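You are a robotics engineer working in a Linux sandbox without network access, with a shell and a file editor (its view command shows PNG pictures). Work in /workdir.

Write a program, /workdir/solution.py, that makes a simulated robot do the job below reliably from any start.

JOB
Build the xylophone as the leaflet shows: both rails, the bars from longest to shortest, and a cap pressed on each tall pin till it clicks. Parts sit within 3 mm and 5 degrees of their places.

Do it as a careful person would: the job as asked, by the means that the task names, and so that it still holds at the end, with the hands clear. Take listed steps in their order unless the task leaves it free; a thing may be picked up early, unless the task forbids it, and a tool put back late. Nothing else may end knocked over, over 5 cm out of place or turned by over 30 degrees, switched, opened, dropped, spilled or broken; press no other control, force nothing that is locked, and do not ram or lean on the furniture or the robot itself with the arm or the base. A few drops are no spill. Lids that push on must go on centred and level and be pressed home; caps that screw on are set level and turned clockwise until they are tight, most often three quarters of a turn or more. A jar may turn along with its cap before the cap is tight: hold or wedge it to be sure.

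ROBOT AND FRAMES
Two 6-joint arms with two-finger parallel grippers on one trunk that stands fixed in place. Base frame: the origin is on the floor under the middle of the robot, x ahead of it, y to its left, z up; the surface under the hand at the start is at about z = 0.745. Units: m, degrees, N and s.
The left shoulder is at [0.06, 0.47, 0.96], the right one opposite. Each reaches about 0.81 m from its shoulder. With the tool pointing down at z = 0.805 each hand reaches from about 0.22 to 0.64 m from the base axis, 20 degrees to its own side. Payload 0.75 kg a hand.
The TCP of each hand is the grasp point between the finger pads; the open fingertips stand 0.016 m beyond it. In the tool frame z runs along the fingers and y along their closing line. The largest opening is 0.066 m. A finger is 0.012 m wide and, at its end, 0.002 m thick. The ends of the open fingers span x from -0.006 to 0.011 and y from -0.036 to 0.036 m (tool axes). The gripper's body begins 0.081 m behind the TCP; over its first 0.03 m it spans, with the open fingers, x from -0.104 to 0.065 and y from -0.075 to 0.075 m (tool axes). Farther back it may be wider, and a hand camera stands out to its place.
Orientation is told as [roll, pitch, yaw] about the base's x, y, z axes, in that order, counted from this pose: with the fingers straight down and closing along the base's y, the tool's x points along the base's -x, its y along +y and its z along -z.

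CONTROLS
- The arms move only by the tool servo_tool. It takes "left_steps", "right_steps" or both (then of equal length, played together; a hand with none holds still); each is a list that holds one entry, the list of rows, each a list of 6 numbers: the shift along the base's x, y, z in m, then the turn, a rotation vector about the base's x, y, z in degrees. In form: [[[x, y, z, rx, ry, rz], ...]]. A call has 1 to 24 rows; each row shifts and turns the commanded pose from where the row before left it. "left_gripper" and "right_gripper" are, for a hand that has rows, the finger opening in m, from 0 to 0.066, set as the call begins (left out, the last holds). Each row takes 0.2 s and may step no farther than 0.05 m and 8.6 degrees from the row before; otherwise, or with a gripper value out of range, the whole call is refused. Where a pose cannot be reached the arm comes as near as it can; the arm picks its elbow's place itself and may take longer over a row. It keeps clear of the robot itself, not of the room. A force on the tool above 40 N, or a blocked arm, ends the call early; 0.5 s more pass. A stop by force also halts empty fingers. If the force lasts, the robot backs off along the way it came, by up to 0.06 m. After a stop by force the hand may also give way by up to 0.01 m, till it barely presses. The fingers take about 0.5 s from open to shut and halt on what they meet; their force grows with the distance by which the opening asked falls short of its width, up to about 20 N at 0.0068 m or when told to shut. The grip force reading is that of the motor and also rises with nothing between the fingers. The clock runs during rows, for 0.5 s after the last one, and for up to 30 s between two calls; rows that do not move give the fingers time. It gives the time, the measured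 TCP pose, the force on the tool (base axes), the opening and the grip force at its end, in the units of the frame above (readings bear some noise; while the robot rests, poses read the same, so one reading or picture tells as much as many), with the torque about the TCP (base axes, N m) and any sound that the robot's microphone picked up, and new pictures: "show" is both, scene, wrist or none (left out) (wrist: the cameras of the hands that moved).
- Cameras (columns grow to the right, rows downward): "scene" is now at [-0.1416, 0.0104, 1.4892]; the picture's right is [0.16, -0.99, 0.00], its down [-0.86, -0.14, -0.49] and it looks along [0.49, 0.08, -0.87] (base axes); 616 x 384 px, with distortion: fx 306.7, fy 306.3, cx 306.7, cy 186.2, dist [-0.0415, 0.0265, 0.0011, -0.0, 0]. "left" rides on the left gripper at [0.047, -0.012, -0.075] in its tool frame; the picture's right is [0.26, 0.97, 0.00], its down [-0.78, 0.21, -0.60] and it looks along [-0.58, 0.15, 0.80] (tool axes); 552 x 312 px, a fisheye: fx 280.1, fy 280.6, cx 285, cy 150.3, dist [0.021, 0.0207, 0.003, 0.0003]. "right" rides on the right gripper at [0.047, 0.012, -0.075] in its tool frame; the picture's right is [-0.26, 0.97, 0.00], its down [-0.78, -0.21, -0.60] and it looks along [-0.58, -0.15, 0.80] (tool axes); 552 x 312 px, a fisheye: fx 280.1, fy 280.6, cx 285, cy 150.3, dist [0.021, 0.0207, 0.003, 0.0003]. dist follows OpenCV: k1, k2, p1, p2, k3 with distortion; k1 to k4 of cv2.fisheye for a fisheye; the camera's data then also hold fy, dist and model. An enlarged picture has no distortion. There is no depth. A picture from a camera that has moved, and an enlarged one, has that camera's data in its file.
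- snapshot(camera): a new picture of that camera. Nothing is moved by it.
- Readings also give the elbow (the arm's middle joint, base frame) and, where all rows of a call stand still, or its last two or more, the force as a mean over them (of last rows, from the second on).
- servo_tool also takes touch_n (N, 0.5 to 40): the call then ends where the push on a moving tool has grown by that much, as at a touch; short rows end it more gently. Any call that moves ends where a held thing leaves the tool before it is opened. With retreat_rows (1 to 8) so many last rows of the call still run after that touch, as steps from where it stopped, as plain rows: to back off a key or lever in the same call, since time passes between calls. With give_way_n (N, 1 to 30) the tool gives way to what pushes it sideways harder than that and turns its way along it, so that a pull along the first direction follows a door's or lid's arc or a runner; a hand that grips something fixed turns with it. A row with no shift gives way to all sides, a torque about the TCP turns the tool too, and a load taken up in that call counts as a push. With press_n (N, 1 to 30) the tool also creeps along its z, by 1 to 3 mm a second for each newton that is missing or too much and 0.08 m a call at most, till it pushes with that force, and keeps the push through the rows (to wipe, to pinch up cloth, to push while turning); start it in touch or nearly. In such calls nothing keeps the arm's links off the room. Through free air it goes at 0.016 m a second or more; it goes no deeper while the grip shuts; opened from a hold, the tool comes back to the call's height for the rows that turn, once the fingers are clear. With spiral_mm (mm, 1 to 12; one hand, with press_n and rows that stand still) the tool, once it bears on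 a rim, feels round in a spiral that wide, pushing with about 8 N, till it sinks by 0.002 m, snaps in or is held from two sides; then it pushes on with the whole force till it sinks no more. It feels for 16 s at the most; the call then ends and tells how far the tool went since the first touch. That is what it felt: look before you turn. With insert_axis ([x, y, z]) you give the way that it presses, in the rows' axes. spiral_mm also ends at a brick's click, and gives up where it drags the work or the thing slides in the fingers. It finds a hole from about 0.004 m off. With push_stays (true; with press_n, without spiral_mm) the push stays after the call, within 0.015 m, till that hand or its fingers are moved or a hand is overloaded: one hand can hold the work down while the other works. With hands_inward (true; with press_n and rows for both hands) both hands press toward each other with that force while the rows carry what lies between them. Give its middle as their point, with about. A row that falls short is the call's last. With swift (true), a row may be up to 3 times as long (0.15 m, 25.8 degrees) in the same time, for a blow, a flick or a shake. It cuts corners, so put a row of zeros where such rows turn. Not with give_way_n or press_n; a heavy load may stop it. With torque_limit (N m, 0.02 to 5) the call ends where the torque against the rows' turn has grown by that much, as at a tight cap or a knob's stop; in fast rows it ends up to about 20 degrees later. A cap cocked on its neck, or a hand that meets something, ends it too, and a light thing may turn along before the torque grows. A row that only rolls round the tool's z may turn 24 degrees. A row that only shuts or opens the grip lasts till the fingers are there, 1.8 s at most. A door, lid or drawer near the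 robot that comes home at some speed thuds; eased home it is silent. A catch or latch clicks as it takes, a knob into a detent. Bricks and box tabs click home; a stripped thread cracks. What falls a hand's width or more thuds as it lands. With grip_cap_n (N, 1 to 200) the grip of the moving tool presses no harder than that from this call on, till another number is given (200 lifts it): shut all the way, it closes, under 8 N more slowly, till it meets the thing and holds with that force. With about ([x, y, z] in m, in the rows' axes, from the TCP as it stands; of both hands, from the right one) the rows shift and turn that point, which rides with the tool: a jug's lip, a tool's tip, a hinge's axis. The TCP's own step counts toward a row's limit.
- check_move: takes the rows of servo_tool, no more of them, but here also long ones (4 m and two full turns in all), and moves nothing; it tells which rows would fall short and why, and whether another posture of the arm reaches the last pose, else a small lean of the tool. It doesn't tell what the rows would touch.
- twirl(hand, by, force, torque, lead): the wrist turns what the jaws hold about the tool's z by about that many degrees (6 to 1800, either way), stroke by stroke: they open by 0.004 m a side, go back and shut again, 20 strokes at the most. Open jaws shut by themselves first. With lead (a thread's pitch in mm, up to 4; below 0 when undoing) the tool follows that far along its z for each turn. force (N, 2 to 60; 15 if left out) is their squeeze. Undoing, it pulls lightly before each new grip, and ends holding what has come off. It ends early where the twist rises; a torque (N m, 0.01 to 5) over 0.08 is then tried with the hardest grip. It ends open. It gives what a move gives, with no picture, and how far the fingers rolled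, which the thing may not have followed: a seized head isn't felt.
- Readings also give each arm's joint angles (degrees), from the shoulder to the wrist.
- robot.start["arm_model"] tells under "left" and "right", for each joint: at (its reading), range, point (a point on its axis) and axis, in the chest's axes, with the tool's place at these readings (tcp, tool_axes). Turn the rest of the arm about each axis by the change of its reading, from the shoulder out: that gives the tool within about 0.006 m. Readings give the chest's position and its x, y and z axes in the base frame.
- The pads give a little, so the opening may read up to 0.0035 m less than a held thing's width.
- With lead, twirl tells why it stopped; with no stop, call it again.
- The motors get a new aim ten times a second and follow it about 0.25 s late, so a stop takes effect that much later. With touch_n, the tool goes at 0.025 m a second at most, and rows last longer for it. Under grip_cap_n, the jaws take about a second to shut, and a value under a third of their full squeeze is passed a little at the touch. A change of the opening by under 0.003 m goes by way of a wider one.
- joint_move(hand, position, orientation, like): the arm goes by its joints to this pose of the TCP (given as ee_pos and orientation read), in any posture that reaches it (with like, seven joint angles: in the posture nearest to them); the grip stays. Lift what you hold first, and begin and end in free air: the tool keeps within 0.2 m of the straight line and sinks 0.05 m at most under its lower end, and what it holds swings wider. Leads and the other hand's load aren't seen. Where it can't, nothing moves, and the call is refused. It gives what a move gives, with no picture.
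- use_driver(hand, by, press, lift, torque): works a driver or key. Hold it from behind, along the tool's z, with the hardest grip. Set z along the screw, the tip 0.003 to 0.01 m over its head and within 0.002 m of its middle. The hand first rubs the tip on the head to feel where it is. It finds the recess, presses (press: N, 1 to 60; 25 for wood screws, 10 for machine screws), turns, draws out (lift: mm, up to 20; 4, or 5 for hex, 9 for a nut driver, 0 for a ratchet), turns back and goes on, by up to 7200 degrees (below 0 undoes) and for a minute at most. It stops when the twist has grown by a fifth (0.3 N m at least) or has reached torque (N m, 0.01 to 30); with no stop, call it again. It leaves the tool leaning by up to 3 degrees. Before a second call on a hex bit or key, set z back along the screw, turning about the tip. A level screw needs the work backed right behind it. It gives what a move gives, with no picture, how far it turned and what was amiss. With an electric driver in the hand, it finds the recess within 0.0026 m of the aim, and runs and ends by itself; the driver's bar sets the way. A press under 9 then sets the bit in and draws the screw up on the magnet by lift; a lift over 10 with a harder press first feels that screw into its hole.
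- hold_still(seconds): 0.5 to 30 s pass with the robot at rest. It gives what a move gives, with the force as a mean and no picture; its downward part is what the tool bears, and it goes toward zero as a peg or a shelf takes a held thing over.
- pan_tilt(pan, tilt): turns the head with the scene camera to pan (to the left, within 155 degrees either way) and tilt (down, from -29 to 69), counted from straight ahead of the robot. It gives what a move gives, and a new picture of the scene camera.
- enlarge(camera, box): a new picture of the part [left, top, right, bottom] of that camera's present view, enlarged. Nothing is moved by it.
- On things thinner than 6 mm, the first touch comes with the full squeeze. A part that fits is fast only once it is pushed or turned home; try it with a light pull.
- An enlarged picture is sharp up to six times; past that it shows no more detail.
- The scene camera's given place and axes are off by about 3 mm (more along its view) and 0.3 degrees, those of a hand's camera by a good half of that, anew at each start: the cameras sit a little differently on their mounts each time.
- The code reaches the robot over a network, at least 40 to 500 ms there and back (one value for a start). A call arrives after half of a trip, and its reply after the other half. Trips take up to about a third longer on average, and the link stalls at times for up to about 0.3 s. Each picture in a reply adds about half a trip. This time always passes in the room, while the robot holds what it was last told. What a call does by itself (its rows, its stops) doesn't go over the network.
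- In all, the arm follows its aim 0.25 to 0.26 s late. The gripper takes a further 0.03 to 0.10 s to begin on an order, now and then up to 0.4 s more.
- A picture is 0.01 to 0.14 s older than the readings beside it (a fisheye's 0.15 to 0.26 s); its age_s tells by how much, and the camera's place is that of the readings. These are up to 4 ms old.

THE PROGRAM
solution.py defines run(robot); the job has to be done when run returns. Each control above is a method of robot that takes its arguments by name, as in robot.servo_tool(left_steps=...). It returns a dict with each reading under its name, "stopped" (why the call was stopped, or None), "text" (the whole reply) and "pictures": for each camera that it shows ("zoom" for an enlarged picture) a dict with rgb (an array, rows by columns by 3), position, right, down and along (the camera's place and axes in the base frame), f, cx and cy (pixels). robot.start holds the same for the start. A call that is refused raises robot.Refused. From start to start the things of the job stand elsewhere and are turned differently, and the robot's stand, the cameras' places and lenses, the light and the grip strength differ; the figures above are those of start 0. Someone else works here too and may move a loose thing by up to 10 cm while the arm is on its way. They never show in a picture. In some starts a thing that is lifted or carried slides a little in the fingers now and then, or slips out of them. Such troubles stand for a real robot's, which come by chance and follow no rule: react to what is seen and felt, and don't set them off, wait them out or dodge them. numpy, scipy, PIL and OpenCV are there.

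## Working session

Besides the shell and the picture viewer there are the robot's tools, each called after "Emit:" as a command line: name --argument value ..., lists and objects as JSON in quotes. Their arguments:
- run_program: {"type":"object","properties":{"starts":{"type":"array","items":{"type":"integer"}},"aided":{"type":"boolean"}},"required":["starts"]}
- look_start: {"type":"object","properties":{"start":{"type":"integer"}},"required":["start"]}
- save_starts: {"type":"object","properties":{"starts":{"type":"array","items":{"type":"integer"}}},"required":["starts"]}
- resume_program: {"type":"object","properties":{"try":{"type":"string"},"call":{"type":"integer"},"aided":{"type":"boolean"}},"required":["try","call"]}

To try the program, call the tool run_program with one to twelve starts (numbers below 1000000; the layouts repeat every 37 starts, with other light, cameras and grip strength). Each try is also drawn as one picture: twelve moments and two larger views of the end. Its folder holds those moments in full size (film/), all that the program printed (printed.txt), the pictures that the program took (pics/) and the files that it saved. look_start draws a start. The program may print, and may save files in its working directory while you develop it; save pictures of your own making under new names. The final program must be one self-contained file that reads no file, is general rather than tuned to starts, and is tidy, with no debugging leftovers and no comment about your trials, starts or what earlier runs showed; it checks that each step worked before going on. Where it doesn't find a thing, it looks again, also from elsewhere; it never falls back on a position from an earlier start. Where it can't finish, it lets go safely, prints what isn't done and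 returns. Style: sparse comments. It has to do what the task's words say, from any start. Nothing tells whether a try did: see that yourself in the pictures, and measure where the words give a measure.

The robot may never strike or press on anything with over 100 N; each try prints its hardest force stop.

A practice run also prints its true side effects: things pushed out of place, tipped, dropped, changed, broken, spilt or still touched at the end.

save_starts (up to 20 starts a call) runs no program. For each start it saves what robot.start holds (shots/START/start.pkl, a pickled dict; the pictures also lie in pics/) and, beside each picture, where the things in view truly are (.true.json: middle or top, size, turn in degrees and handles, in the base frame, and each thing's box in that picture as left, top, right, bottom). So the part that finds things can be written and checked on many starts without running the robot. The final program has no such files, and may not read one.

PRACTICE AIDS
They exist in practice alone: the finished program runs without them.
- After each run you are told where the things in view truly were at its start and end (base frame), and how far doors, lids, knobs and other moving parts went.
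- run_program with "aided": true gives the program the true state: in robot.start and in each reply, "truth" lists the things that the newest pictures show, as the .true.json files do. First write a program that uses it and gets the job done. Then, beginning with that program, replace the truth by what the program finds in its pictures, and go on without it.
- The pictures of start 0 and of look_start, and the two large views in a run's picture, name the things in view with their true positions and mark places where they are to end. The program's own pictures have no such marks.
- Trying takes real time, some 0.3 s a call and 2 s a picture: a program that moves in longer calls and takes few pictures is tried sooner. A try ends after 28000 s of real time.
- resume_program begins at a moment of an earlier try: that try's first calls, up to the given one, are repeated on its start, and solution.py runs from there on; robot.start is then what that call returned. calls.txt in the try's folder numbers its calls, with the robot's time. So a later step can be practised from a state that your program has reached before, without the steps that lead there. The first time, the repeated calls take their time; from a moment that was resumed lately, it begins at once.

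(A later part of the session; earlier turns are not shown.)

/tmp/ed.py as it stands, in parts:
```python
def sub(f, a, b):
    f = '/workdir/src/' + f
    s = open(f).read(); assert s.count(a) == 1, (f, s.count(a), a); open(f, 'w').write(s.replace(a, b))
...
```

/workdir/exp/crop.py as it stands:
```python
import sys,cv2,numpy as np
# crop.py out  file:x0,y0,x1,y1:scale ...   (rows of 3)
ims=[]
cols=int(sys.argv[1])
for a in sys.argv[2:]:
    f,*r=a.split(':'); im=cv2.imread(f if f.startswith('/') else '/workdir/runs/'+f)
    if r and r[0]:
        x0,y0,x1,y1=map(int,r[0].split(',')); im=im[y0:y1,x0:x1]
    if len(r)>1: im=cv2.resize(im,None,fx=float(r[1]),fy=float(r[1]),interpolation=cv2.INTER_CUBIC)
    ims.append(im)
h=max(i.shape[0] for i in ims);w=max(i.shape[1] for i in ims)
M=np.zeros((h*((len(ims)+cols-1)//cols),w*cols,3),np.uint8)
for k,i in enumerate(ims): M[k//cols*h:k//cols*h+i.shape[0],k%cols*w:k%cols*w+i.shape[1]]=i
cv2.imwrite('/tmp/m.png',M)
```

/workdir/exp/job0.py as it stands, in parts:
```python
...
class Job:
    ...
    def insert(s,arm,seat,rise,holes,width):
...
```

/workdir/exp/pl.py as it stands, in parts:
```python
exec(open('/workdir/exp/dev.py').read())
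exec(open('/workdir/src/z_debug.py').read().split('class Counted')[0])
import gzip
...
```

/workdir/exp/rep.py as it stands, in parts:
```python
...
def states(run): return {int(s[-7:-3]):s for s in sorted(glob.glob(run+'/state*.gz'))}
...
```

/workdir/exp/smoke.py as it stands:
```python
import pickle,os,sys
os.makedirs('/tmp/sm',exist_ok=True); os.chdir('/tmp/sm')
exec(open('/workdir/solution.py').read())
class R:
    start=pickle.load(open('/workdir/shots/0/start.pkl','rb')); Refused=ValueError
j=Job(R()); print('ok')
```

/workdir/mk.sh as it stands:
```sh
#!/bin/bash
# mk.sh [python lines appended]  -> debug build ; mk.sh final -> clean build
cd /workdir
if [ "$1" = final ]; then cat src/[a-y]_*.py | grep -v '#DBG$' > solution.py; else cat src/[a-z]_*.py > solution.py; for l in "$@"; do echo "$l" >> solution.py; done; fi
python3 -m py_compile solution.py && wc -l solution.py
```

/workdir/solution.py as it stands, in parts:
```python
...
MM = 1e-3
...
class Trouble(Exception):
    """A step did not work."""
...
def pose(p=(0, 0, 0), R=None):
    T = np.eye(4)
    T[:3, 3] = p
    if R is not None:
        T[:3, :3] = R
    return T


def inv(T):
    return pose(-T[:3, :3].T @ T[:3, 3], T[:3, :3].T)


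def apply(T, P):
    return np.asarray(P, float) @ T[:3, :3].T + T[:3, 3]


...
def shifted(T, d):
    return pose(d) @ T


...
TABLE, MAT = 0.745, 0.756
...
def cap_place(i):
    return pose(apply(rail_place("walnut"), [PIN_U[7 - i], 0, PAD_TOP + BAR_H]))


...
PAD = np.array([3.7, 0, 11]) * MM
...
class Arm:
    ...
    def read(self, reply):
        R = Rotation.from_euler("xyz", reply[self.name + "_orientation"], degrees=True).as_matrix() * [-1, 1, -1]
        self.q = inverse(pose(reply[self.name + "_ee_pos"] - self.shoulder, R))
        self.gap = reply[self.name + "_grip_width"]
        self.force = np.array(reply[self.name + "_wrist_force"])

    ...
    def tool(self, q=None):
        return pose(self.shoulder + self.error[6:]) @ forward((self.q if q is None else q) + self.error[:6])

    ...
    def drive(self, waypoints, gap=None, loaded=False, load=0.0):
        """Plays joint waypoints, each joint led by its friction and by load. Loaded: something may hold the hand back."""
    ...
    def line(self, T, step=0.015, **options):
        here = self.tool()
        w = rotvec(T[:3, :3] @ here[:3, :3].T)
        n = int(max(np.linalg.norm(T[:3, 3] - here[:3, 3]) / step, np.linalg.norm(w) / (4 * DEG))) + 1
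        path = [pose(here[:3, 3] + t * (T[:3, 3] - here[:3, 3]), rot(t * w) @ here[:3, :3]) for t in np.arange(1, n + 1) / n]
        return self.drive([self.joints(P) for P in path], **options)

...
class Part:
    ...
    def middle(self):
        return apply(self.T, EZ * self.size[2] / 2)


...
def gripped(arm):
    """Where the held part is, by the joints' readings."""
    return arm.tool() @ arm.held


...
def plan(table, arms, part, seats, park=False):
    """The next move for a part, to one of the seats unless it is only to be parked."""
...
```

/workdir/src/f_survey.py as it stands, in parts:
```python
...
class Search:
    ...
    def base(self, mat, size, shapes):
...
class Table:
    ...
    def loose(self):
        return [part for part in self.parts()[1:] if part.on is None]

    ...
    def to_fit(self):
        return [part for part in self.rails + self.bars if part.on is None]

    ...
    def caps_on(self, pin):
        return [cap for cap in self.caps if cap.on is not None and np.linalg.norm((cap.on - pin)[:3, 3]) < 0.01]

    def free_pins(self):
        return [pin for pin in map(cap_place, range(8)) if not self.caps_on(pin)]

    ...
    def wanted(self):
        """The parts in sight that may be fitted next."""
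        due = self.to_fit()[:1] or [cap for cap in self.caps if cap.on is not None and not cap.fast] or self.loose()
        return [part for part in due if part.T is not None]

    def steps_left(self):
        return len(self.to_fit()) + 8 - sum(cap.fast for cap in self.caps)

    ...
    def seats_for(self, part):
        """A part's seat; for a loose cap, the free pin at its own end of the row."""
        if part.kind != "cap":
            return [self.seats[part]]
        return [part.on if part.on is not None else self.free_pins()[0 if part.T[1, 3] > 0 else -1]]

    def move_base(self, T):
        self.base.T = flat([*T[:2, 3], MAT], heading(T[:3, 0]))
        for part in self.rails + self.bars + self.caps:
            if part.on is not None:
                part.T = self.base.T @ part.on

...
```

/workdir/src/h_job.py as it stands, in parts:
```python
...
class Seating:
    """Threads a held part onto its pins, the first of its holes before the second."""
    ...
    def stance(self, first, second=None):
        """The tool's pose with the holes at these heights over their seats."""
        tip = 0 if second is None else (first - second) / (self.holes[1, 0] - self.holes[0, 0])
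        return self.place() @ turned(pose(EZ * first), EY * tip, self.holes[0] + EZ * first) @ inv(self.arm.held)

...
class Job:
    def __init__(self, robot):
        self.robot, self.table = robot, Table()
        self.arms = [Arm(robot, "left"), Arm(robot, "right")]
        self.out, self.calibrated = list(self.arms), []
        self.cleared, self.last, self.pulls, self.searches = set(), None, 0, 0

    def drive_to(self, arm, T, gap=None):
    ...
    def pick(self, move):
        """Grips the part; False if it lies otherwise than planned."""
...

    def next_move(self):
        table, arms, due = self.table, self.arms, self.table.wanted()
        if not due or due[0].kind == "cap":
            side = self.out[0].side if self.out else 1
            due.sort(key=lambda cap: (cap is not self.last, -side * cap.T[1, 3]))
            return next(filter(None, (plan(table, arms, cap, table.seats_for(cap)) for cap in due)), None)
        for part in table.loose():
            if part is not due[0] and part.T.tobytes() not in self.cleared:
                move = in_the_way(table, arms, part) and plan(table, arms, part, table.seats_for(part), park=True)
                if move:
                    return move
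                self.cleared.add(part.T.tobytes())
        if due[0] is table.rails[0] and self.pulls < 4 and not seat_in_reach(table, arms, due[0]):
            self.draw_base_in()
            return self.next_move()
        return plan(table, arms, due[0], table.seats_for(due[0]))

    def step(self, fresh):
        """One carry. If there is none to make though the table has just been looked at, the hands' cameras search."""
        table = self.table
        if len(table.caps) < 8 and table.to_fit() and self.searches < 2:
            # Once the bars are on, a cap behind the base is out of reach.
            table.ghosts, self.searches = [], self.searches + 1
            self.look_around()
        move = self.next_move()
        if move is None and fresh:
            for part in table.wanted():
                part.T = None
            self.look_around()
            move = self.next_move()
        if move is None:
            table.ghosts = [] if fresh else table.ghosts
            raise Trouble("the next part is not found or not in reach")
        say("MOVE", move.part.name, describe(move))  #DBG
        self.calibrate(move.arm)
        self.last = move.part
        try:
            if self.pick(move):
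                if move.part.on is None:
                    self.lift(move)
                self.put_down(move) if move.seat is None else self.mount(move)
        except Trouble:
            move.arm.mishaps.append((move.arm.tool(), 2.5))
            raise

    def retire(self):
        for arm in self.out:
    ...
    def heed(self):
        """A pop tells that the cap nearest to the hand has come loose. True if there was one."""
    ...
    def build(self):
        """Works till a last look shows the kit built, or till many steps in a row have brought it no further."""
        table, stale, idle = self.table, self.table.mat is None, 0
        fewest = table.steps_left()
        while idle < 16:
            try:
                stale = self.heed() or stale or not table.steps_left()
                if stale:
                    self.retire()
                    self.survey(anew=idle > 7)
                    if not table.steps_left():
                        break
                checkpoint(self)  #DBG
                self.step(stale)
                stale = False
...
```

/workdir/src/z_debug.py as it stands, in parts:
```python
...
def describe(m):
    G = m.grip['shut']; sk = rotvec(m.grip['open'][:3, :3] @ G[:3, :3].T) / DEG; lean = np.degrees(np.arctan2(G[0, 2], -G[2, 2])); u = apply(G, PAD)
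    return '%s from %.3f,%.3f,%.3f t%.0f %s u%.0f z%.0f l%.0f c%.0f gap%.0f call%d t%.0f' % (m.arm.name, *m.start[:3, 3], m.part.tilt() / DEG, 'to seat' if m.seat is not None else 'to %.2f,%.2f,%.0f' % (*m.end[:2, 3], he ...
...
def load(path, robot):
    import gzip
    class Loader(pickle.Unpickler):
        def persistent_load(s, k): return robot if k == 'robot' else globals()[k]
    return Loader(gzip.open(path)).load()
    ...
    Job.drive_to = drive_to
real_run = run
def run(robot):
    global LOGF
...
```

View /workdir/runs/042_start303/film.png

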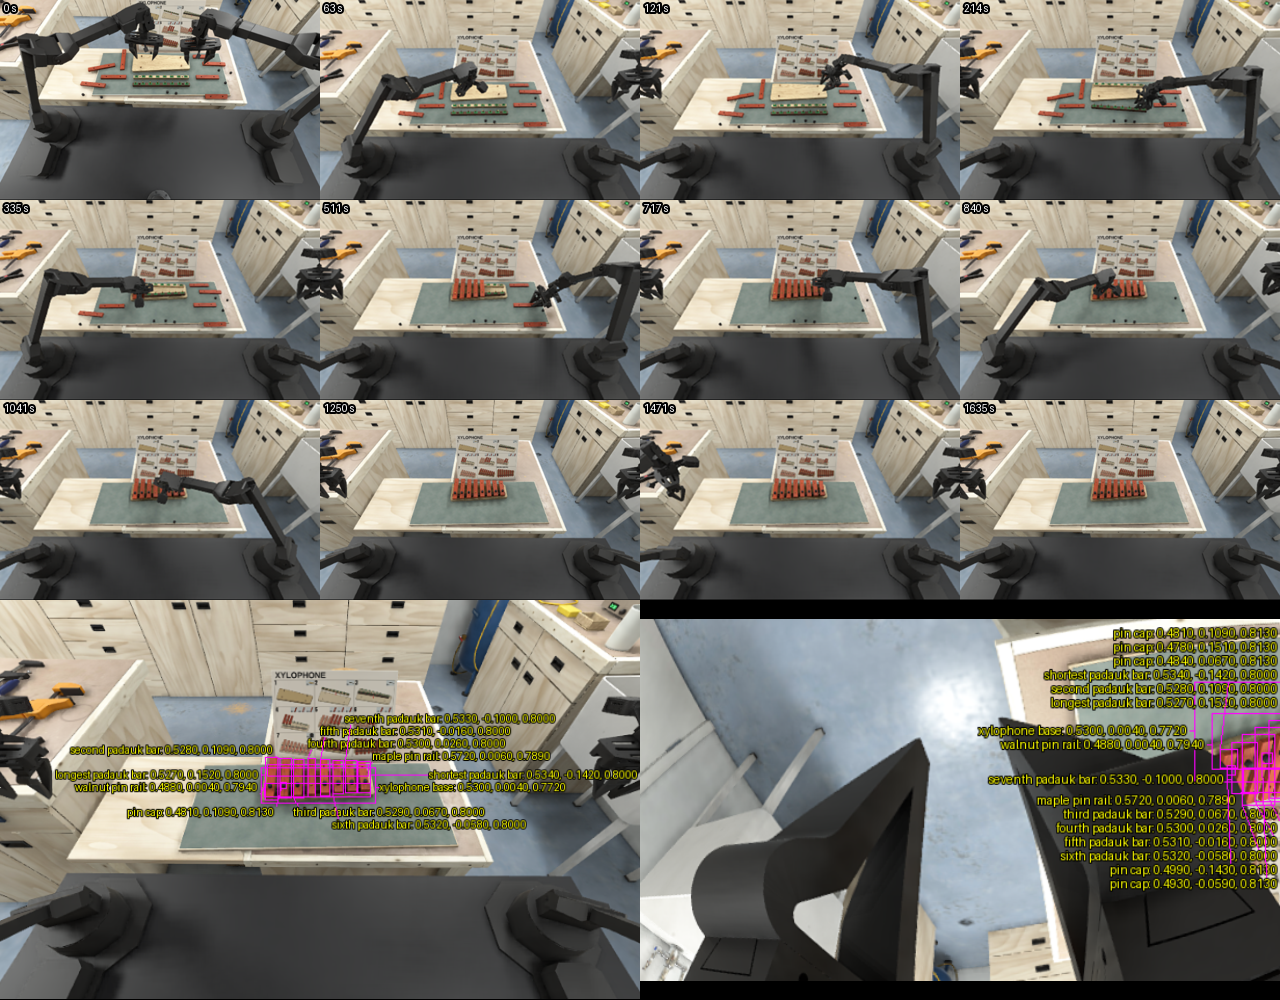

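```bash
cd /workdir && grep -A32 "call423" runs/042_start303/log.txt | cut -c1-150; python3 exp/crop.py 3 042_start303/d107.jpg 042_start303/d108.jpg 042_start303/d109.jpg 042_start303/d143.jpg 042_start303/d159.jpg 042_start303/d188.jpg; cat src/b_parts.py | head -40
```

```text
MOVE a cap right from 0.472,-0.439,0.745 t0 to seat u-2 z10 l30 c0 gap26 call423 t716
travel right 34 [0.6 0.4 -0.8 0.1 -0.3 -0.0]
orient 0.82 101 [0.3 3.6 -0.7 -0.6 1.1 0.3] True
  cap [98.9] tilt 0.00 level 745.00 -1.42
sight a cap 1.00 44 0.21 bla:1.00 [-0.6 -0.2 -0.2 0.0 0.0 0.0]
  pic 106 sight a cap
  down -0.24 [0.5 -1.5 4.2]
  at grip 0.47 [0.3 0.1 0.4 -0.0 0.1 0.1]
  gripped 12.90 [0.2 0.2 0.3 -0.0 0.1 0.1]
held 0.97 31 0.49 bla:0.97 [0.3 0.0 -0.0 0.0 -0.0 -0.0] gap 12.90
  pic 107 held
travel right 19 [1.7 4.8 -2.4 -0.7 0.2 -0.2]
base 0.75 279 0.46 bra:0.29 hol:0.75 map:0.12 red:0.89 wal:0.50 woo:0.79 [-0.9 0.5 -0.7 0.1 0.1 -0.0]
  pic 108 base
  misses [13.5 4.1 16.8]
held 0.61 19 0.19 bla:0.61 [0.0 0.1 -0.0 -0.0 0.0 0.0] gap 12.90
  pin 1.00 7 0.37 [-0.3 -0.4 -0.0 0.0 0.0 0.0]
  pic 109 pin
TROUBLE the part slipped out of the fingers
travel right 19 [2.7 1.1 13.7 1.1 -0.8 0.0]
  in seat bar 1 0.98 0.95 90 1.60
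  in seat bar 2 1.00 0.99 91 0.12
  in seat bar 3 1.00 0.97 85 0.55
  in seat bar 4 0.98 0.91 77 0.51
  in seat bar 5 0.96 0.95 78 0.94
  in seat bar 6 0.96 0.94 74 0.16
  in seat bar 7 0.96 0.93 71 0.42
  in seat bar 8 1.00 0.89 65 0.55
  lump 0.80 [494.7 -120.6 813.0]
survey 8 loose; 8 caps []
  pic 110 survey
MOVE a cap left from 0.296,0.451,0.745 t0 to seat u-2 z10 l30 c0 gap26 call451 t756
travel left 17 [1.5 -1.7 -1.1 0.1 -0.4 0.2]


# ---------------------------------------------------------------- the kit

TABLE, MAT = 0.745, 0.756
PITCH = 42.05 * MM
PIN_U = (np.arange(8) - 3.5) * PITCH
HOLE_U = 3 * PITCH
RAIL_L, RAIL_W, RAIL_H = 331.6 * MM, 18 * MM, 18 * MM
PAD_TOP = 20 * MM
WOODS = ("maple", "walnut")
PIN_TOP = {"maple": 31 * MM, "walnut": 40 * MM}
BASE_H, DOWEL_TOP = 18 * MM, 32 * MM
BAR_L = (176 - 7.4 * np.arange(8)) * MM
BAR_W, BAR_H = 26 * MM, 12 * MM
BAR_HOLE = 0.277 * BAR_L
CAP_R, CAP_H = 7 * MM, 13.5 * MM
SLANT = np.arctan2(BAR_HOLE[0] - BAR_HOLE[7], 7 * 42 * MM)


def ring(x, y, z, r, n=16):
    a = np.arange(n) * 2 * np.pi / n
    return np.c_[x + r * np.cos(a), y + r * np.sin(a), np.full(n, z)]


def block(x, y, z0, z1, lx, ly, cuts=2):
    return np.array([[x + a * lx, y + b * ly, z] for a in np.linspace(-0.5, 0.5, cuts)
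                     for b in (-0.5, 0.5) for z in (z0, z1)])


def peg(x, y, z0, z1, r, dome):
    return np.vstack([ring(x, y, z0, r), ring(x, y, z1 - dome, r),
                      ring(x, y, z1 - 0.3 * dome, r - 0.3 * dome), ring(x, y, z1, max(r - dome, 0.1 * r))])


def moved(T, shapes):
    return [(kind, apply(T, V)) for kind, V in shapes]


def rail_place(name):
```

View /tmp/m.png

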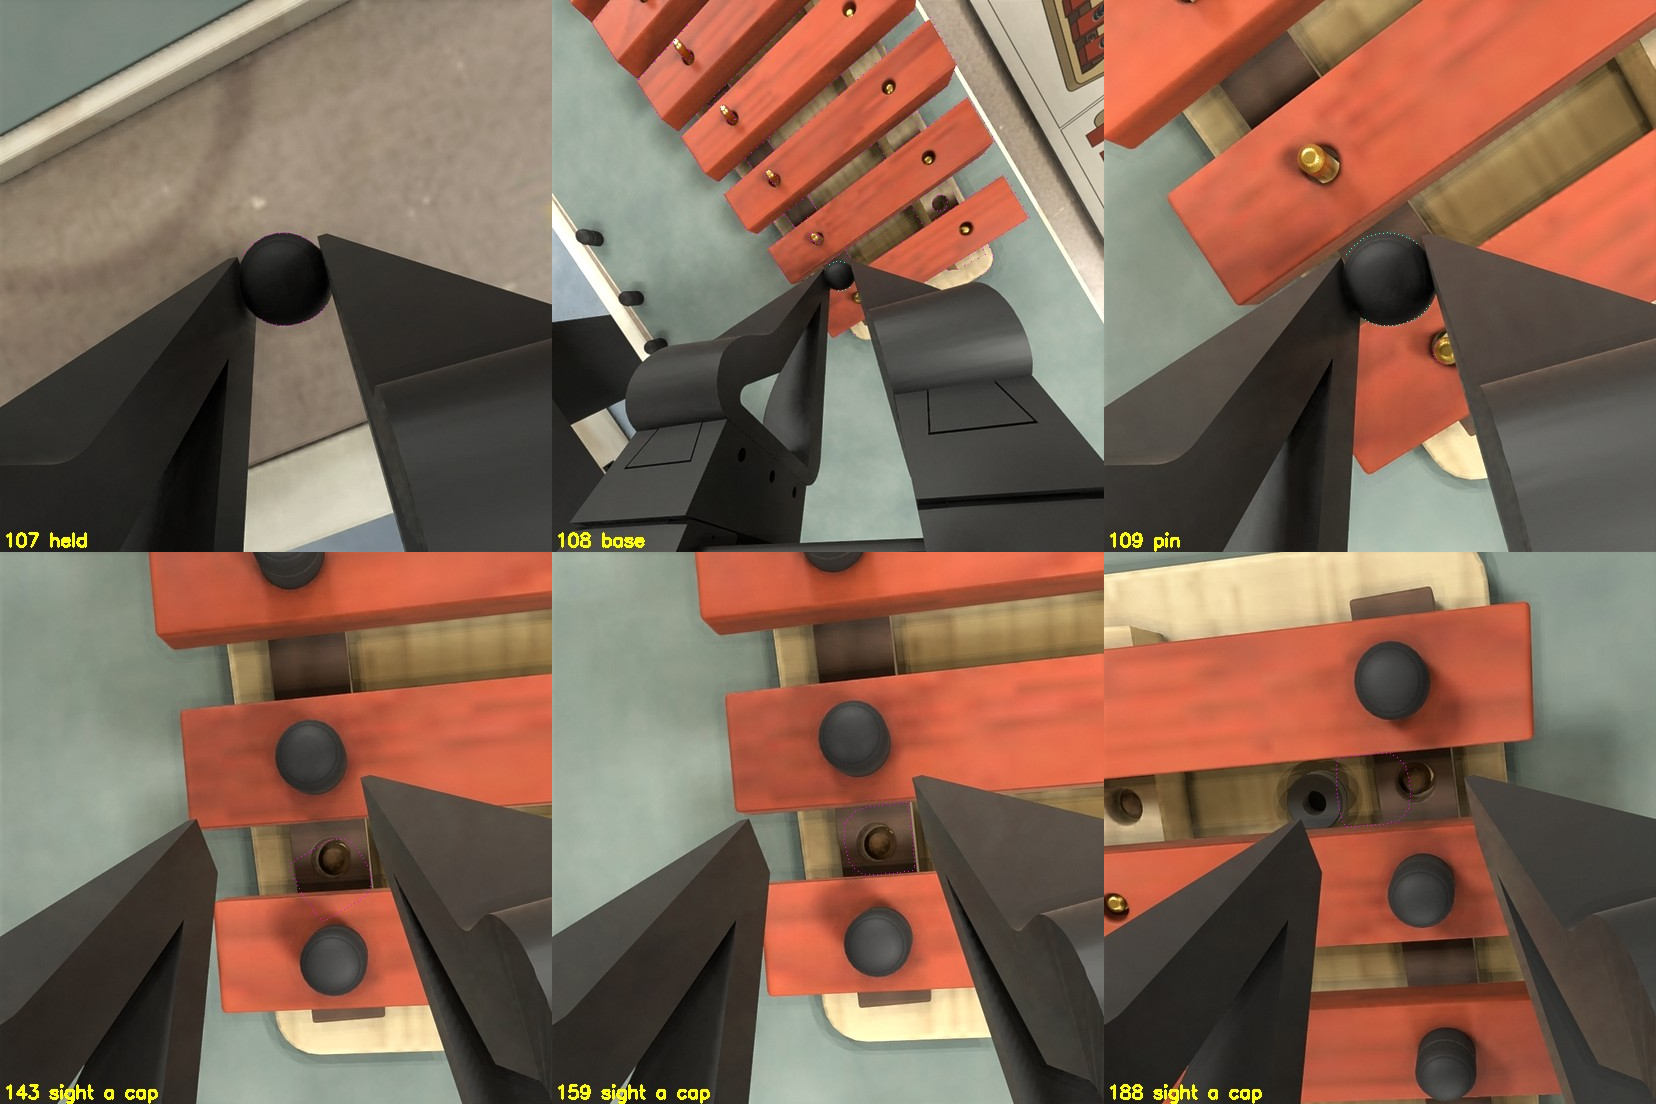

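```bash
cd /workdir && sed -n 175,460p src/f_survey.py; grep -n "LEVELS" src/*.py
```

```text
    def dropped(self, T, part, ground):
        """T moved along the line of sight till the part touches the ground."""
        ray = unit(T[:3, 3] - self.view.T[:3, 3])
        steps = np.arange(-0.07, 0.07, MM)[:, None] * ray / -ray[2]
        room = ground.room(apply(T, part.body) + steps[:, None], 0)
        return shifted(T, steps[np.argmax(room < 0.5 * MM)])

    def tumbled(self, part, middle, z, R, ground):
        """Fits a part that may lean on something, in any attitude near R."""
        half, fits = EZ * min(part.size[2], RAIL_H) / 2, []
        for roll, pitch in product((0, -25, 25, -55, 55, 90) if part.kind == "bar" else (0, -25, 25), (0, -8, 8, -19, 19)):
            T = pose(np.r_[middle, z], rot(np.cross(EZ, R[:, 0]) * pitch * DEG) @ R @ rot(EX * roll * DEG)) @ pose(-half)
            for far in (8 * MM, 4 * MM):
                fit = locate(self.view, self.dropped(T, part, ground), part.shapes, half, spans(6, [12, 5, 5]), far)
                T = fit.T
            fit.doubt = 0.04 + np.linalg.norm(self.dropped(T, part, ground) - T) / 0.1
            fits.append(fit)
        return max(fits, key=Fit.worth)

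    def any_way(self, bar, middle, z, yaw, ground):
        """Fits a bar that does not lie plainly flat: it may also stand on its edge or lean."""
        R = rot(EZ * yaw)
        return max(self.lying(bar, middle, z, R @ rot(EX * np.pi / 2), ground), self.tumbled(bar, middle, z, R, ground), key=Fit.worth)

    def rails(self, rails, ground):
        rg, warm, lum = tints(self.view.img)
        z = MAT + RAIL_H
        mat = np.median(self.above(lum, MAT)[np.abs(ground.z - MAT) < MM])
        for mask in (rg < -0.11, (warm > 0.27) & (rg < 0.15)):
            P = np.argwhere(self.free(mask, z, ("green", "brass", "dowel", *WOODS))) * CELL + CORNER
            for _ in range(3):
                if len(P) < 12 or all(rail.T is not None for rail in rails):
                    break
                middle, yaw, _, held = strip(P, 0.016)
                P = P[~held]
                fits = []
                for roll in (0, np.pi / 2, -np.pi / 2):
                    R = rot(EZ * yaw) @ rot(EX * roll)
                    centre = self.lifted(middle, z, MAT + 0.009 + 0.011 * R[2, 2]) - 0.011 * R[:, 2]
                    wood = self.view.sample(lum, self.view.project(centre + np.outer(np.arange(-2, 3) * PITCH, R[:, 0]))[None])
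                    rail = rails[int(np.median(wood) < mat)]
                    if rail.T is None:
                        fits.append((self.lying(rail, centre[:2], centre[2], R, ground), rail, centre, R))
                if fits and not any(entry[0].good(0.6, 80) for entry in fits):
                    fits += [(self.tumbled(rail, centre[:2], centre[2], R, ground), rail) for _, rail, centre, R in fits]
                fit, rail = max(fits, key=lambda entry: entry[0].worth(), default=(None, None))[:2]
                if fit and fit.good(0.5, 80):
                    rail.T, rail.sure = fit.T, fit.worth() > 0.7
                    self.take(rail.T, rail.shapes)

    def bars(self, bars, ground):
        z, found = MAT + BAR_H / 2, []
        for P in blobs(opened(self.free(tints(self.view.img)[0] > 0.18, z, ["red"]), 4 * MM), 0.001):
            while len(P) * CELL ** 2 > 0.001 and bars:
                middle, yaw, length, held = strip(P, 0.032)
                P = P[~held]
                near = [bar for bar in bars if abs(bar.size[0] - length) < 0.035]
                fits = {bar: self.lying(bar, middle, z, rot(EZ * yaw), ground) for bar in near}
                if not any(fit.worth() > 0.62 and fit.kinds.get("hole", 0) > 0.3 for fit in fits.values()):
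                    fits = {bar: max(fit, self.any_way(bar, middle, z, yaw, ground), key=Fit.worth) for bar, fit in fits.items()}
                if any(fit.good(0.45, 30) for fit in fits.values()):
                    found.append(fits)
        worth = np.array([[fits[bar].worth() if bar in fits else 0 for bar in bars] for fits in found]).reshape(len(found), len(bars))
        for row, column in zip(*linear_sum_assignment(-worth)):
            if worth[row, column] > 0:
                bar = bars[column]
                bar.T = found[row][bar].T
                bar.sure = worth[row, column] > 0.7 and bar.T[2, 2] > 0.7
                self.take(bar.T, bar.shapes)

    def crossing(self, bar, ground, allowed):
        """Finds a bar that lies partly on others, where its outline holds the most red that they do not account for."""
        z, red, options = MAT + BAR_H / 2, tints(self.view.img)[0] > 0.18, []
        bare = cv2.morphologyEx(self.free(red, z, []).astype(np.uint8), cv2.MORPH_CLOSE, disc(6 * MM)) == 0
        gain = (opened(self.free(red, z, ["red"]) & allowed, 2 * MM) - 1.5 * bare).astype(np.float32)
        for yaw in np.arange(0, 180, 3) * DEG:
            corners = np.round(apply(flat(0, yaw), bar.body)[:, 1::-1] / CELL + 50).astype(np.int32)
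            score = cv2.filter2D(gain, -1, cv2.fillConvexPoly(np.zeros((101, 101), np.float32), cv2.convexHull(corners), 1))
            options.append((score.max() * CELL ** 2, yaw, np.unravel_index(score.argmax(), CELLS)))
        area, yaw, at = max(options)
        if area > 0.0003:
            middle = np.array(at) * CELL + CORNER
            fit = max(self.lying(bar, middle, z, rot(EZ * yaw), ground), self.any_way(bar, middle, z, yaw, ground), key=Fit.worth)
            say("  crossing", bar.name, area * 1e6, fit.share, fit.count, fit.doubt, fit.kinds)  #DBG
            if fit.good(0.5, 20) and fit.kinds.get("red", 0) > 0.5:
                bar.T, bar.sure = fit.T, False
                self.take(bar.T, bar.shapes)

    def caps(self, ground, allowed):
        """Dark lumps with a cap's size and outline, the plainest first: how plain each is, and its middle."""
        z, half = MAT + 0.002, EZ * CAP_H / 2
        rg, _, lum = tints(self.above(self.view.img, z))
        core = cv2.blur(lum, (5, 5))
        steps = np.round(ring(0, 0, 0, 0.015)[:, :2] / CELL).astype(int)
        around = np.sort([np.roll(cv2.blur(lum, (2, 2)), step, (0, 1)) for step in steps], axis=0)[5]
        grey = (np.abs(cv2.blur(rg, (4, 4))) < 0.06) & (cv2.erode(lum, disc(0.02)) > np.log(13))
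        score = (around - core) * grey * allowed * self.free(1, z, ("black", "walnut"))
        turns = [np.eye(3)] + [rot(EZ * yaw * DEG) @ rot(EY * np.pi / 2) for yaw in range(0, 360, 45)]
        out = []
        while len(out) < 32 and score.max() > 0.35:
            peak = np.unravel_index(score.argmax(), CELLS)
            dark = np.argwhere(lum < (core[peak] + around[peak]) / 2)
            seen = dark[np.linalg.norm(dark - peak, axis=1) * CELL < 0.012].mean(0) * CELL + CORNER
            under = {level: ground.height(self.lifted(seen, z, level + CAP_R), 0.004) - level for level in LEVELS}
            levels = (MAT, TABLE) if under[MAT] < 2 * MM else LEVELS
            level = next(level for level in levels if -2 * MM < under[level] < (0.009 if level > MAT else 1))
            fits = []
            for R, far in product(turns, (2, 5)):
                if not any(fit.worth() > 0.8 or (len(fits) > 5 and score[peak] < 0.55) for fit in fits):
                    T = pose(self.lifted(seen, z, level + CAP_R) - R @ half, R)
                    fits.append(locate(self.view, T, cap_shapes(), half, spans(far, 0.1), far * MM))
            fit = max(fits, key=Fit.worth)
            middle = apply(fit.T, half)
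            out.append((fit.worth() + min(score[peak], 1.6) / 4, self.lifted(middle[:2], middle[2], level + CAP_R)))
            cv2.circle(score, (int(peak[1]), int(peak[0])), 7, 0, -1)
        return sorted(out, key=lambda lump: -lump[0])

    def redness(self, part):
        """How much of the part's place looks like a bar."""
        inner = ring(0, 0, 10 * MM, 3 * MM) if part.kind == "cap" else lattice((-55, 55), (-8, 8), (4, 8))
        return np.mean(tints(self.view.sample(self.view.img, self.view.project(apply(part.T, inner))[None]))[0] > 0.18)

    def in_seat(self, bar):
        """False if a fitted bar is plainly gone, or plainly lies elsewhere."""
        fit = locate(self.view, bar.T, bar.shapes[:1], EZ * BAR_H / 2, spans([8, 8, 0.5], [0.5, 0.5, 8]), 9 * MM)
        holes = np.outer([-1, 1], EX) * 0.277 * bar.size[0]
        off = np.linalg.norm(apply(fit.T, holes) - apply(bar.T, holes), axis=1).max()
        say("  in seat", bar.name, self.redness(bar), fit.share, fit.count, off / MM)  #DBG
        return self.redness(bar) > 0.4 and not (fit.good(0.6) and off > 5 * MM)


class Table:
    """What is known of the kit: where its parts lie and which are fitted."""

    def __init__(self):
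        self.base = Part("base", "the base", base_shapes(), (0.147, 0.36, BASE_H))
        self.rails = [Part("rail", f"the {wood} rail", rail_shapes(wood), (RAIL_L, RAIL_W, PAD_TOP)) for wood in WOODS]
        self.bars = [Part("bar", f"bar {i + 1}", bar_shapes(i), (BAR_L[i], BAR_W, BAR_H)) for i in range(8)]
        self.seats = dict(zip(self.rails + self.bars, [*map(rail_place, WOODS), *map(bar_place, range(8))]))
        self.caps, self.ghosts, self.askew = [], [], []
        self.floor = bare_floor()
        self.mat = self.mat_size = self.allowed = self.bounds = self.gain = self.head = None
        self.head_error = np.zeros(3)

    def parts(self):
        return [part for part in [self.base] + self.rails + self.bars + self.caps if part.T is not None]

    def loose(self):
        return [part for part in self.parts()[1:] if part.on is None]

    def ground(self, *without):
        """What the hands have to keep clear of."""
        return Ground(self.floor if self.bounds is None else self.bounds, [part for part in self.parts() if part not in without])

    def supports(self):
        """What a loose part may lie on."""
        return Ground(self.floor, self.parts())

    def to_fit(self):
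        return [part for part in self.rails + self.bars if part.on is None]

    def to_come(self):
        """Stand-ins for the rails and bars that are still to be fitted, in their seats."""
        return [Part(part.kind, part.name, part.shapes, part.size, self.base.T @ self.seats[part]) for part in self.to_fit()]

    def caps_on(self, pin):
        return [cap for cap in self.caps if cap.on is not None and np.linalg.norm((cap.on - pin)[:3, 3]) < 0.01]

    def free_pins(self):
        return [pin for pin in map(cap_place, range(8)) if not self.caps_on(pin)]

    def place_cap(self, cap):
        """A cap that stands on a pin counts as fitted, so that it is never lifted; it still has to be pressed."""
        cap.on, at = None, apply(inv(self.base.T), cap.middle()) - EZ * CAP_H / 2
        if not self.to_fit():
            cap.on = next((pin for pin in self.free_pins() if np.linalg.norm(at - pin[:3, 3]) < 7.5 * MM), None)

    def wanted(self):
        """The parts in sight that may be fitted next."""
        due = self.to_fit()[:1] or [cap for cap in self.caps if cap.on is not None and not cap.fast] or self.loose()
        return [part for part in due if part.T is not None]

    def steps_left(self):
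        return len(self.to_fit()) + 8 - sum(cap.fast for cap in self.caps)

    def undone(self):
        caps = self.steps_left() - len(self.to_fit())
        return [part.name for part in self.to_fit() + self.askew] + [f"{caps} of the caps"] * (caps > 0)

    def seats_for(self, part):
        """A part's seat; for a loose cap, the free pin at its own end of the row."""
        if part.kind != "cap":
            return [self.seats[part]]
        return [part.on if part.on is not None else self.free_pins()[0 if part.T[1, 3] > 0 else -1]]

    def move_base(self, T):
        self.base.T = flat([*T[:2, 3], MAT], heading(T[:3, 0]))
        for part in self.rails + self.bars + self.caps:
            if part.on is not None:
                part.T = self.base.T @ part.on

    def assembly(self):
        """The shapes of the base and of what is fitted to it, the lowest first."""
        out = base_shapes([wood for wood, rail in zip(WOODS, self.rails) if rail.on is None])
        for rail in self.rails:
            out += [] if rail.on is None else moved(rail.on, rail.shapes)
        for i, bar in enumerate(self.bars):
            if bar.on is not None:
                out += [*moved(bar.on, bar.shapes[:1]), ("brass", apply(cap_place(i), pin_tip()))]
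        for cap in self.caps:
            out += [] if cap.on is None else moved(cap.on, cap.shapes)
        return out

    def scenery(self, but=None):
        loose = [shape for part in self.loose() if part is not but for shape in moved(part.T, part.shapes)]
        return moved(self.mat, felt_shapes(self.mat_size)) + moved(self.base.T, self.assembly()) + loose

    def first_look(self, view):
        """Finds the mat, and the head camera's error in height from the size of the base."""
        search = Search(view)
        fit = search.base(*search.mat(), self.assembly())
        if not (fit and fit.good(0.5, 60)):
            raise Trouble("the base is not in sight")
        self.head_error = view.T[:3, 2] * (MAT - fit.T[2, 3]) / view.T[2, 2]
        view.T = shifted(view.told, self.head_error)
        self.head = view.T[:3, 3]
        self.mat, self.mat_size = search.mat()
        depth, length = self.mat_size + 2 * RIM
        raise_to(self.floor, apply(self.mat, block(0, 0, 0, 0, depth, length)))
        # The leaflet leans back behind the mat.
        self.bounds = self.floor.copy()
        for h in np.arange(0.01, 0.3, 0.01):
            raise_to(self.bounds, apply(self.mat, block(depth / 2 + 0.24 + h / 2, 0, 0, 0, 0.4, 0.52)) + EZ * (h - MAT + TABLE))
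        self.allowed = np.zeros(CELLS, np.float32)
        raise_to(self.allowed, apply(self.mat, block(0.02, 0, 0, 0, depth + 0.17, length + 0.44)))
        self.allowed = (self.allowed > 0) & (self.bounds < TABLE + 0.035)

    def inspect(self, search):
        """Looks anew for fitted parts that have left their seats; a bar that a cap holds down is only noted."""
        self.caps = [cap for cap in self.caps if cap.on is None or search.redness(cap) < 0.5]
        self.askew = []
        for bar, pin in zip(self.bars, map(cap_place, range(8))):
            if bar.on is None or search.in_seat(bar):
                continue
            if any(cap.fast for cap in self.caps_on(pin)):
                self.askew.append(bar)
            else:
                for part in [bar] + self.caps_on(pin):
                    part.T = part.on = None

    def look(self, view, whole=True):
        """Finds the parts in a picture. In one of the whole table, what is not where it was is looked for anew."""
        search = Search(view)
        if whole:
            known = self.base.T is not None
            fit = search.lay(self.base.T, self.assembly(), [0.005, 0.005, MM, 0.1 * DEG, 0.1 * DEG, DEG]) if known else None
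            if not (fit and fit.good(0.6, 60)):
                fit = search.base(self.mat, self.mat_size, self.assembly())
            if not (fit and fit.good(0.5, 60)):
                raise Trouble("the base is not in sight")
            self.move_base(fit.T)
            self.inspect(search)
        search.take(self.base.T, self.assembly())
        for part in self.loose():
            if whole and (part.kind == "cap" or not search.lay(part.T, part.shapes, spans(2, 1), (5, 3, 2)).good(0.72)):
                part.T = part.T if part.kind == "bar" and part.sure and search.redness(part) > 0.9 else None
            if part.T is not None:
                search.take(part.T, part.shapes)
        search.rails(self.rails, self.supports())
        search.bars([bar for bar in self.bars if bar.T is None], self.supports())
        for bar in self.bars:
            if bar.T is None:
                search.crossing(bar, self.supports(), self.allowed)
        self.caps = [cap for cap in self.caps if cap.T is not None]
        for plainness, middle in search.caps(self.supports(), self.allowed):
            taken = [search.lifted(p[:2], p[2], middle[2]) for p in self.ghosts + [cap.middle() for cap in self.caps]]
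            enough = 0.95 if len(self.caps) > 7 else 0.68 if whole else 0.88
            if plainness > enough and all(np.linalg.norm(middle - p) > 0.009 for p in taken):
                say("  lump", plainness, middle / MM) if plainness < 0.95 else None  #DBG
                self.caps.append(new_cap(pose(middle - EZ * CAP_H / 2)))
                self.place_cap(self.caps[-1])
src/f_survey.py:6:LEVELS = (MAT + BASE_H + PAD_TOP + BAR_H, MAT + BASE_H, MAT + BAR_H, MAT, TABLE)
src/f_survey.py:279:            under = {level: ground.height(self.lifted(seen, z, level + CAP_R), 0.004) - level for level in LEVELS}
src/f_survey.py:280:            levels = (MAT, TABLE) if under[MAT] < 2 * MM else LEVELS
src/h_job.py:108:    places = [view.on_plane(view.project(seen), level + CAP_H / 2) for level in LEVELS]
```

```bash
cd /workdir && for f in runs/03[6-9]_*/log.txt runs/04*/log.txt; do awk -v f=$f '/^MOVE/{m=$2" "$3; st=""} /^held/{st="lifted"} /^travel/{if(st!="")st="arrived"} /  pin /{st="pin"} /hover/{st="hover"} /thread|stir|press|felt/{st="threading"} /slipped out/{print f,m,st}' $f; done | sed 's/runs.//;s/.log.txt//' | awk '{print}' | column -c 200; ls -d runs/03[6-9]_* runs/04* | wc -l
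```

```text
84bash: column: command not found
```

```bash
cd /workdir && for f in runs/03[6-9]_*/log.txt runs/04*/log.txt; do awk -v f=$f '/^MOVE/{m=$2" "$3; st=""} /^held/{st="lifted"} /^travel/{if(st!="")st="arrived"} /  pin /{st="pin"} /hover/{st="hover"} /thread|stir|press|felt/{st="threading"} /slipped out/{print f,m,st}' $f; done | sed 's/runs.//;s/.log.txt//' | tr '\n' ';'; sed -n 40,100p src/b_parts.py
```

```text
036_start49 bar 4 lifted;036_start49 bar 8 ;036_start55 bar 1 lifted;036_start77 bar 6 lifted;037_start164 bar 1 lifted;037_start164 bar 6 ;037_start49 the maple ;037_start77 the maple lifted;038_start204 bar 6 lifted;039_start21 bar 2 ;039_start233 the walnut lifted;039_start26 bar 3 lifted;039_start26 bar 5 ;040_start262 bar 1 lifted;040_start62 the maple ;040_start63 bar 4 ;041_start312 the walnut ;041_start98 the walnut lifted;042_start303 the walnut lifted;042_start303 a cap pin;042_start378 the maple lifted;def rail_place(name):
    """A rail's pose on the base (base axes: x to the far side, y to the wide end)."""
    side = 1 if name == "maple" else -1
    return flat([side * BAR_HOLE.mean(), 0, BASE_H], np.pi / 2 - side * SLANT)


def bar_place(i):
    return pose([0, (3.5 - i) * 42 * MM, BASE_H + PAD_TOP])


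def cap_place(i):
    return pose(apply(rail_place("walnut"), [PIN_U[7 - i], 0, PAD_TOP + BAR_H]))


def pin_tip():
    return peg(0, 0, 0, PIN_TOP["walnut"] - PAD_TOP - BAR_H - 0.7 * MM, 2.2 * MM, 1.2 * MM)


def dowel(name, end):
    return apply(rail_place(name), [end * HOLE_U, 0, 0])


def base_outline():
    corners = [(sx * w, sy * 168.8 * MM) for sx in (-1, 1) for sy, w in ((1, 61.9 * MM), (-1, 44.1 * MM))]
    rim = cv2.convexHull(np.vstack([ring(x, y, 0, 10.7 * MM, 32)[:, :2] for x, y in corners]).astype(np.float32))[:, 0]
    mids = [a + (b - a) * t for a, b in zip(rim, np.roll(rim, 1, 0)) if np.linalg.norm(a - b) > 0.05
            for t in np.linspace(0.1, 0.9, 9)]
    rim = np.vstack([rim, mids])
    return np.vstack([np.c_[rim, np.full(len(rim), z)] for z in (1.2 * MM, BASE_H - 0.2 * MM)])


def base_shapes(bare=WOODS):
    pegs = [("dowel", peg(*dowel(n, e), DOWEL_TOP, 4.1 * MM, 1.8 * MM)) for n in bare for e in (-1, 1)]
    return [("wood", base_outline())] + pegs


def felt_shapes(size):
    t = np.linspace(-0.5, 0.5, 31)[:, None]
    sides = [np.c_[t, 0 * t + e] for e in (-0.5, 0.5)] + [np.c_[0 * t + e, t] for e in (-0.5, 0.5)]
    return [("felt", np.pad(np.vstack(sides) * size, ((0, 0), (0, 1))))]


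def rail_shapes(name):
    out = [(name, block(0, 0, 0, RAIL_H, RAIL_L, RAIL_W, 12))]
    out += [("hole", ring(e * HOLE_U, 0, RAIL_H, 4.5 * MM)) for e in (-1, 1)]
    out += [("green", block(u, 0, RAIL_H, PAD_TOP - 0.4 * MM, 21.8 * MM, 13.5 * MM)) for u in PIN_U]
    return out + [("brass", peg(u, 0, PAD_TOP, PIN_TOP[name] - 0.7 * MM, 2.2 * MM, 1.2 * MM)) for u in PIN_U]


def bar_shapes(i):
    holes = [("hole", ring(e * BAR_HOLE[i], 0, z, 3.5 * MM)[::way]) for e in (-1, 1) for z, way in ((BAR_H - 0.2 * MM, 1), (0, -1))]
    return [("red", block(0, 0, 0, BAR_H - 0.25 * MM, BAR_L[i] - 0.4 * MM, BAR_W - 0.5 * MM, 8))] + holes


def cap_shapes():
    profile = np.array([(0, 6.85), (0.4, 7.05), (7.8, 7.05), (10.3, 6.8), (12, 5.6), (13.1, 4.3), (13.5, 2.5)]) * MM
    return [("black", np.vstack([ring(0, 0, z, r, 24) for z, r in profile]))]
```

```bash
cd /workdir && cp -r src /tmp/src042 && cp -r src exp/src042 && cat > /tmp/e.py <<'E'
exec(open('/workdir/exp/ed.py').read())
sub('f_survey.py','''    def place_cap(self, cap):''','''    def bars_over(self, point):
        """The bars on the rails that no cap holds down and that lie next to the point, the nearest first."""
        aside = {bar: np.abs(apply(inv(bar.T), point)[:2]) for i, bar in enumerate(self.bars)
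                 if bar.T is not None and bar.T[2, 3] > MAT + 0.03 and not self.caps_on(cap_place(i))}
        return sorted((bar for bar in aside if np.all(aside[bar] < [bar.size[0] / 2, 0.055])), key=lambda bar: aside[bar][1])

    def place_cap(self, cap):''')
sub('h_job.py','''        self.cleared, self.last, self.pulls, self.searches = set(), None, 0, 0
''','''        self.cleared, self.last, self.lost = set(), None, None
        self.pulls = self.searches = self.uncovered = 0
''')
sub('h_job.py','''    def next_move(self):
        table, arms, due = self.table, self.arms, self.table.wanted()
''','''    def uncover(self):
        """After a cap has fallen over the kit: the move that fetches it, or that takes off a bar which hides or bars it."""
        table, arms = self.table, self.arms
        places = table.ghosts + [self.lost] if len(table.caps) < 8 else []
        for cap in table.loose():
            if cap.kind == "cap" and table.bars_over(cap.middle()):
                move = plan(table, arms, cap, table.seats_for(cap), park=bool(table.to_fit()))
                if move:
                    return move
                places.insert(0, cap.middle())
        self.lost = next((place for place in places if table.bars_over(place) and self.uncovered < 6), None)
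        if self.lost is None:
            return None
        bar = table.bars_over(self.lost)[0]
        bar.on, table.ghosts, self.uncovered = None, [], self.uncovered + 1
        say("UNCOVER", bar.name, self.lost / MM)  #DBG
        return plan(table, arms, bar, table.seats_for(bar), park=True)

    def next_move(self):
        table, arms, due = self.table, self.arms, self.table.wanted()
''')
sub('h_job.py','''        if len(table.caps) < 8 and table.to_fit() and self.searches < 2:''','''        if len(table.caps) < 8 and table.to_fit() and self.searches < 2 and self.lost is None:''')
sub('h_job.py','''        move = self.next_move()
        if move is None and fresh:''','''        move = (self.lost is not None and self.uncover()) or self.next_move()
        if move is None and fresh:''')
sub('h_job.py','''        self.last = move.part
        try:
            if self.pick(move):
''','''        self.last, held = move.part, False
        try:
            held = self.pick(move)
            if held:
''')
sub('h_job.py','''            move.arm.mishaps.append((move.arm.tool(), 2.5))
''','''            move.arm.mishaps.append((move.arm.tool(), 2.5))
            if held and move.part.kind == "cap" and move.arm.part is None:
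                self.lost = apply(move.arm.tool(), PAD)
''')
sub('h_job.py','''        while idle < 16:
            try:
                stale = self.heed() or stale or not table.steps_left()''','''        while idle < 16 + 2 * self.uncovered:
            try:
                stale = self.heed() or stale or self.lost is not None or not table.steps_left()''')
sub('z_debug.py','''real_run = run
''','''def capdrop(which):
    real, done = Seating.one_hole, set()
    def one_hole(self):
        n = len(self.table.free_pins()); arm = self.arm
        if n in which and n not in done:
            done.add(n); rng = np.random.default_rng(int(abs(arm.q.sum()) * 1e6))
            arm.line(shifted(self.stance(self.rises[0] + 8 * MM), np.r_[rng.uniform(-5, 22), rng.uniform(-20, 20), 0] * MM))
            say('DROP', n, gripped(arm)[:3, 3] * 1000); arm.part = self.part.T = None
            arm.drive([arm.q] * 3, gap=0.022); raise Trouble('test drop')
        return real(self)
    Seating.one_hole = one_hole
real_run = run
''')
E
python3 /tmp/e.py; ./mk.sh final && python3 /tmp/lint.py solution.py && python3 /tmp/smoke.py
cat > /tmp/t.py <<'E'
exec(open('/workdir/exp/rep.py').read())
run='/workdir/runs/042_start303'; S=states(run)
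say=lambda *a: print(*map(fmt,a))
for place in ([0.52,-0.123,0.774],[0.51,0.005,0.774],[0.545,0.088,0.774],[0.49,0.005,0.792]):
    j=load(S[451]); t=j.table; j.uncovered=0; j.lost=np.array(place)
    c=min(t.caps,key=lambda c:abs(c.T[1,3]+.12)+abs(c.T[0,3]-.5)); c.T=pose(place); t0=time.time()
    for k in range(7):
        m=(j.lost is not None and j.uncover()) or j.next_move()
        print(' ',m.part.name,describe(m)); p=m.part; j.last=p
        if m.seat is None: p.T=m.settled
        else: p.on=m.seat; p.fast=p.kind=='cap'; t.move_base(t.base.T)
        if p.fast: break
    print(time.time()-t0)
E
python3 /tmp/t.py; grep -B14 "does not get there" runs/042_start385/log.txt | cut -c1-220
```

```text
2202 solution.py
undefined []
longest line 139 over 140: 0
ok
UNCOVER bar 8 [520.0 -123.0 780.8]
  bar 8 right from 0.534,-0.144,0.794 t0 to 0.38,0.00,105 u0 z9 l30 c1 gap38 call0 t0
UNCOVER bar 7 [520.0 -123.0 780.8]
  bar 7 right from 0.534,-0.102,0.794 t0 to 0.38,-0.12,0 u18 z9 l30 c4 gap38 call0 t0
  a cap right from 0.520,-0.123,0.774 t0 to 0.31,0.09,80 u-0 z10 l6 c7 gap26 call0 t0
  bar 7 right from 0.377,-0.119,0.756 t0 to seat u-36 z9 l18 c1 gap38 call0 t0
  bar 8 right from 0.376,0.001,0.756 t0 to seat u-34 z9 l18 c1 gap38 call0 t0
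  a cap left from 0.296,0.451,0.745 t0 to seat u-2 z10 l30 c0 gap26 call0 t0
7.617367744445801
UNCOVER bar 4 [510.0 5.0 780.8]
  bar 4 left from 0.531,0.024,0.794 t0 to 0.38,0.00,-90 u-32 z9 l30 c2 gap38 call0 t0
UNCOVER bar 5 [510.0 5.0 780.8]
  bar 5 right from 0.532,-0.018,0.794 t0 to 0.42,-0.06,90 u-10 z9 l30 c2 gap38 call0 t0
  a cap left from 0.510,0.005,0.774 t0 to 0.37,0.15,90 u-5 z12 l-21 c21 gap23 call0 t0
  bar 4 left from 0.376,0.001,0.756 t0 to seat u-42 z9 l18 c1 gap38 call0 t0
  bar 5 right from 0.417,-0.058,0.756 t0 to seat u-40 z9 l18 c2 gap38 call0 t0
  a cap left from 0.296,0.451,0.745 t0 to seat u-2 z10 l30 c0 gap26 call0 t0
7.695078134536743
UNCOVER bar 2 [545.0 88.0 780.8]
  bar 2 left from 0.530,0.108,0.794 t0 to 0.38,0.00,-90 u0 z9 l30 c2 gap38 call0 t0
  a cap left from 0.545,0.088,0.774 t0 to 0.38,-0.12,-40 u-2 z10 l30 c6 gap19 call0 t0
  bar 2 left from 0.376,0.001,0.756 t0 to seat u-47 z9 l18 c1 gap38 call0 t0
  a cap left from 0.296,0.451,0.745 t0 to seat u-2 z10 l30 c0 gap26 call0 t0
3.790602207183838
UNCOVER bar 4 [490.0 5.0 798.8]
  bar 4 right from 0.531,0.024,0.794 t0 to 0.38,0.00,90 u-65 z9 l30 c3 gap38 call0 t0
  a cap left from 0.490,0.005,0.792 t0 to 0.38,-0.12,-40 u-2 z10 l30 c2 gap26 call0 t0
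  bar 4 left from 0.376,0.001,0.756 t0 to seat u-42 z9 l18 c1 gap38 call0 t0
  a cap left from 0.296,0.451,0.745 t0 to seat u-2 z10 l30 c0 gap26 call0 t0
4.2548253536224365
orient 0.88 83 [0.4 0.4 1.6 0.1 0.6 0.1] True
  cap [91.8 90.4 65.8 58.1] tilt 90.00 level 756.00 0.71
sight a cap 0.98 52 0.51 bla:0.98 [-0.0 0.2 0.6 -0.5 -0.0 0.0]
  pic 134 sight a cap
  down 2.72 [2.3 0.9 2.6]
  at grip 0.70 [0.4 -0.5 0.3 0.0 0.1 -0.1]
  gripped 12.70 [0.6 -0.9 1.0 0.4 0.3 -0.3]
held 0.61 20 0.33 bla:0.61 [0.0 -0.6 -0.2 0.0 -0.1 0.0] gap 12.70
  pic 135 held
  no route
  no route
  no route
  no route
  no route
TROUBLE the right arm does not get there
```

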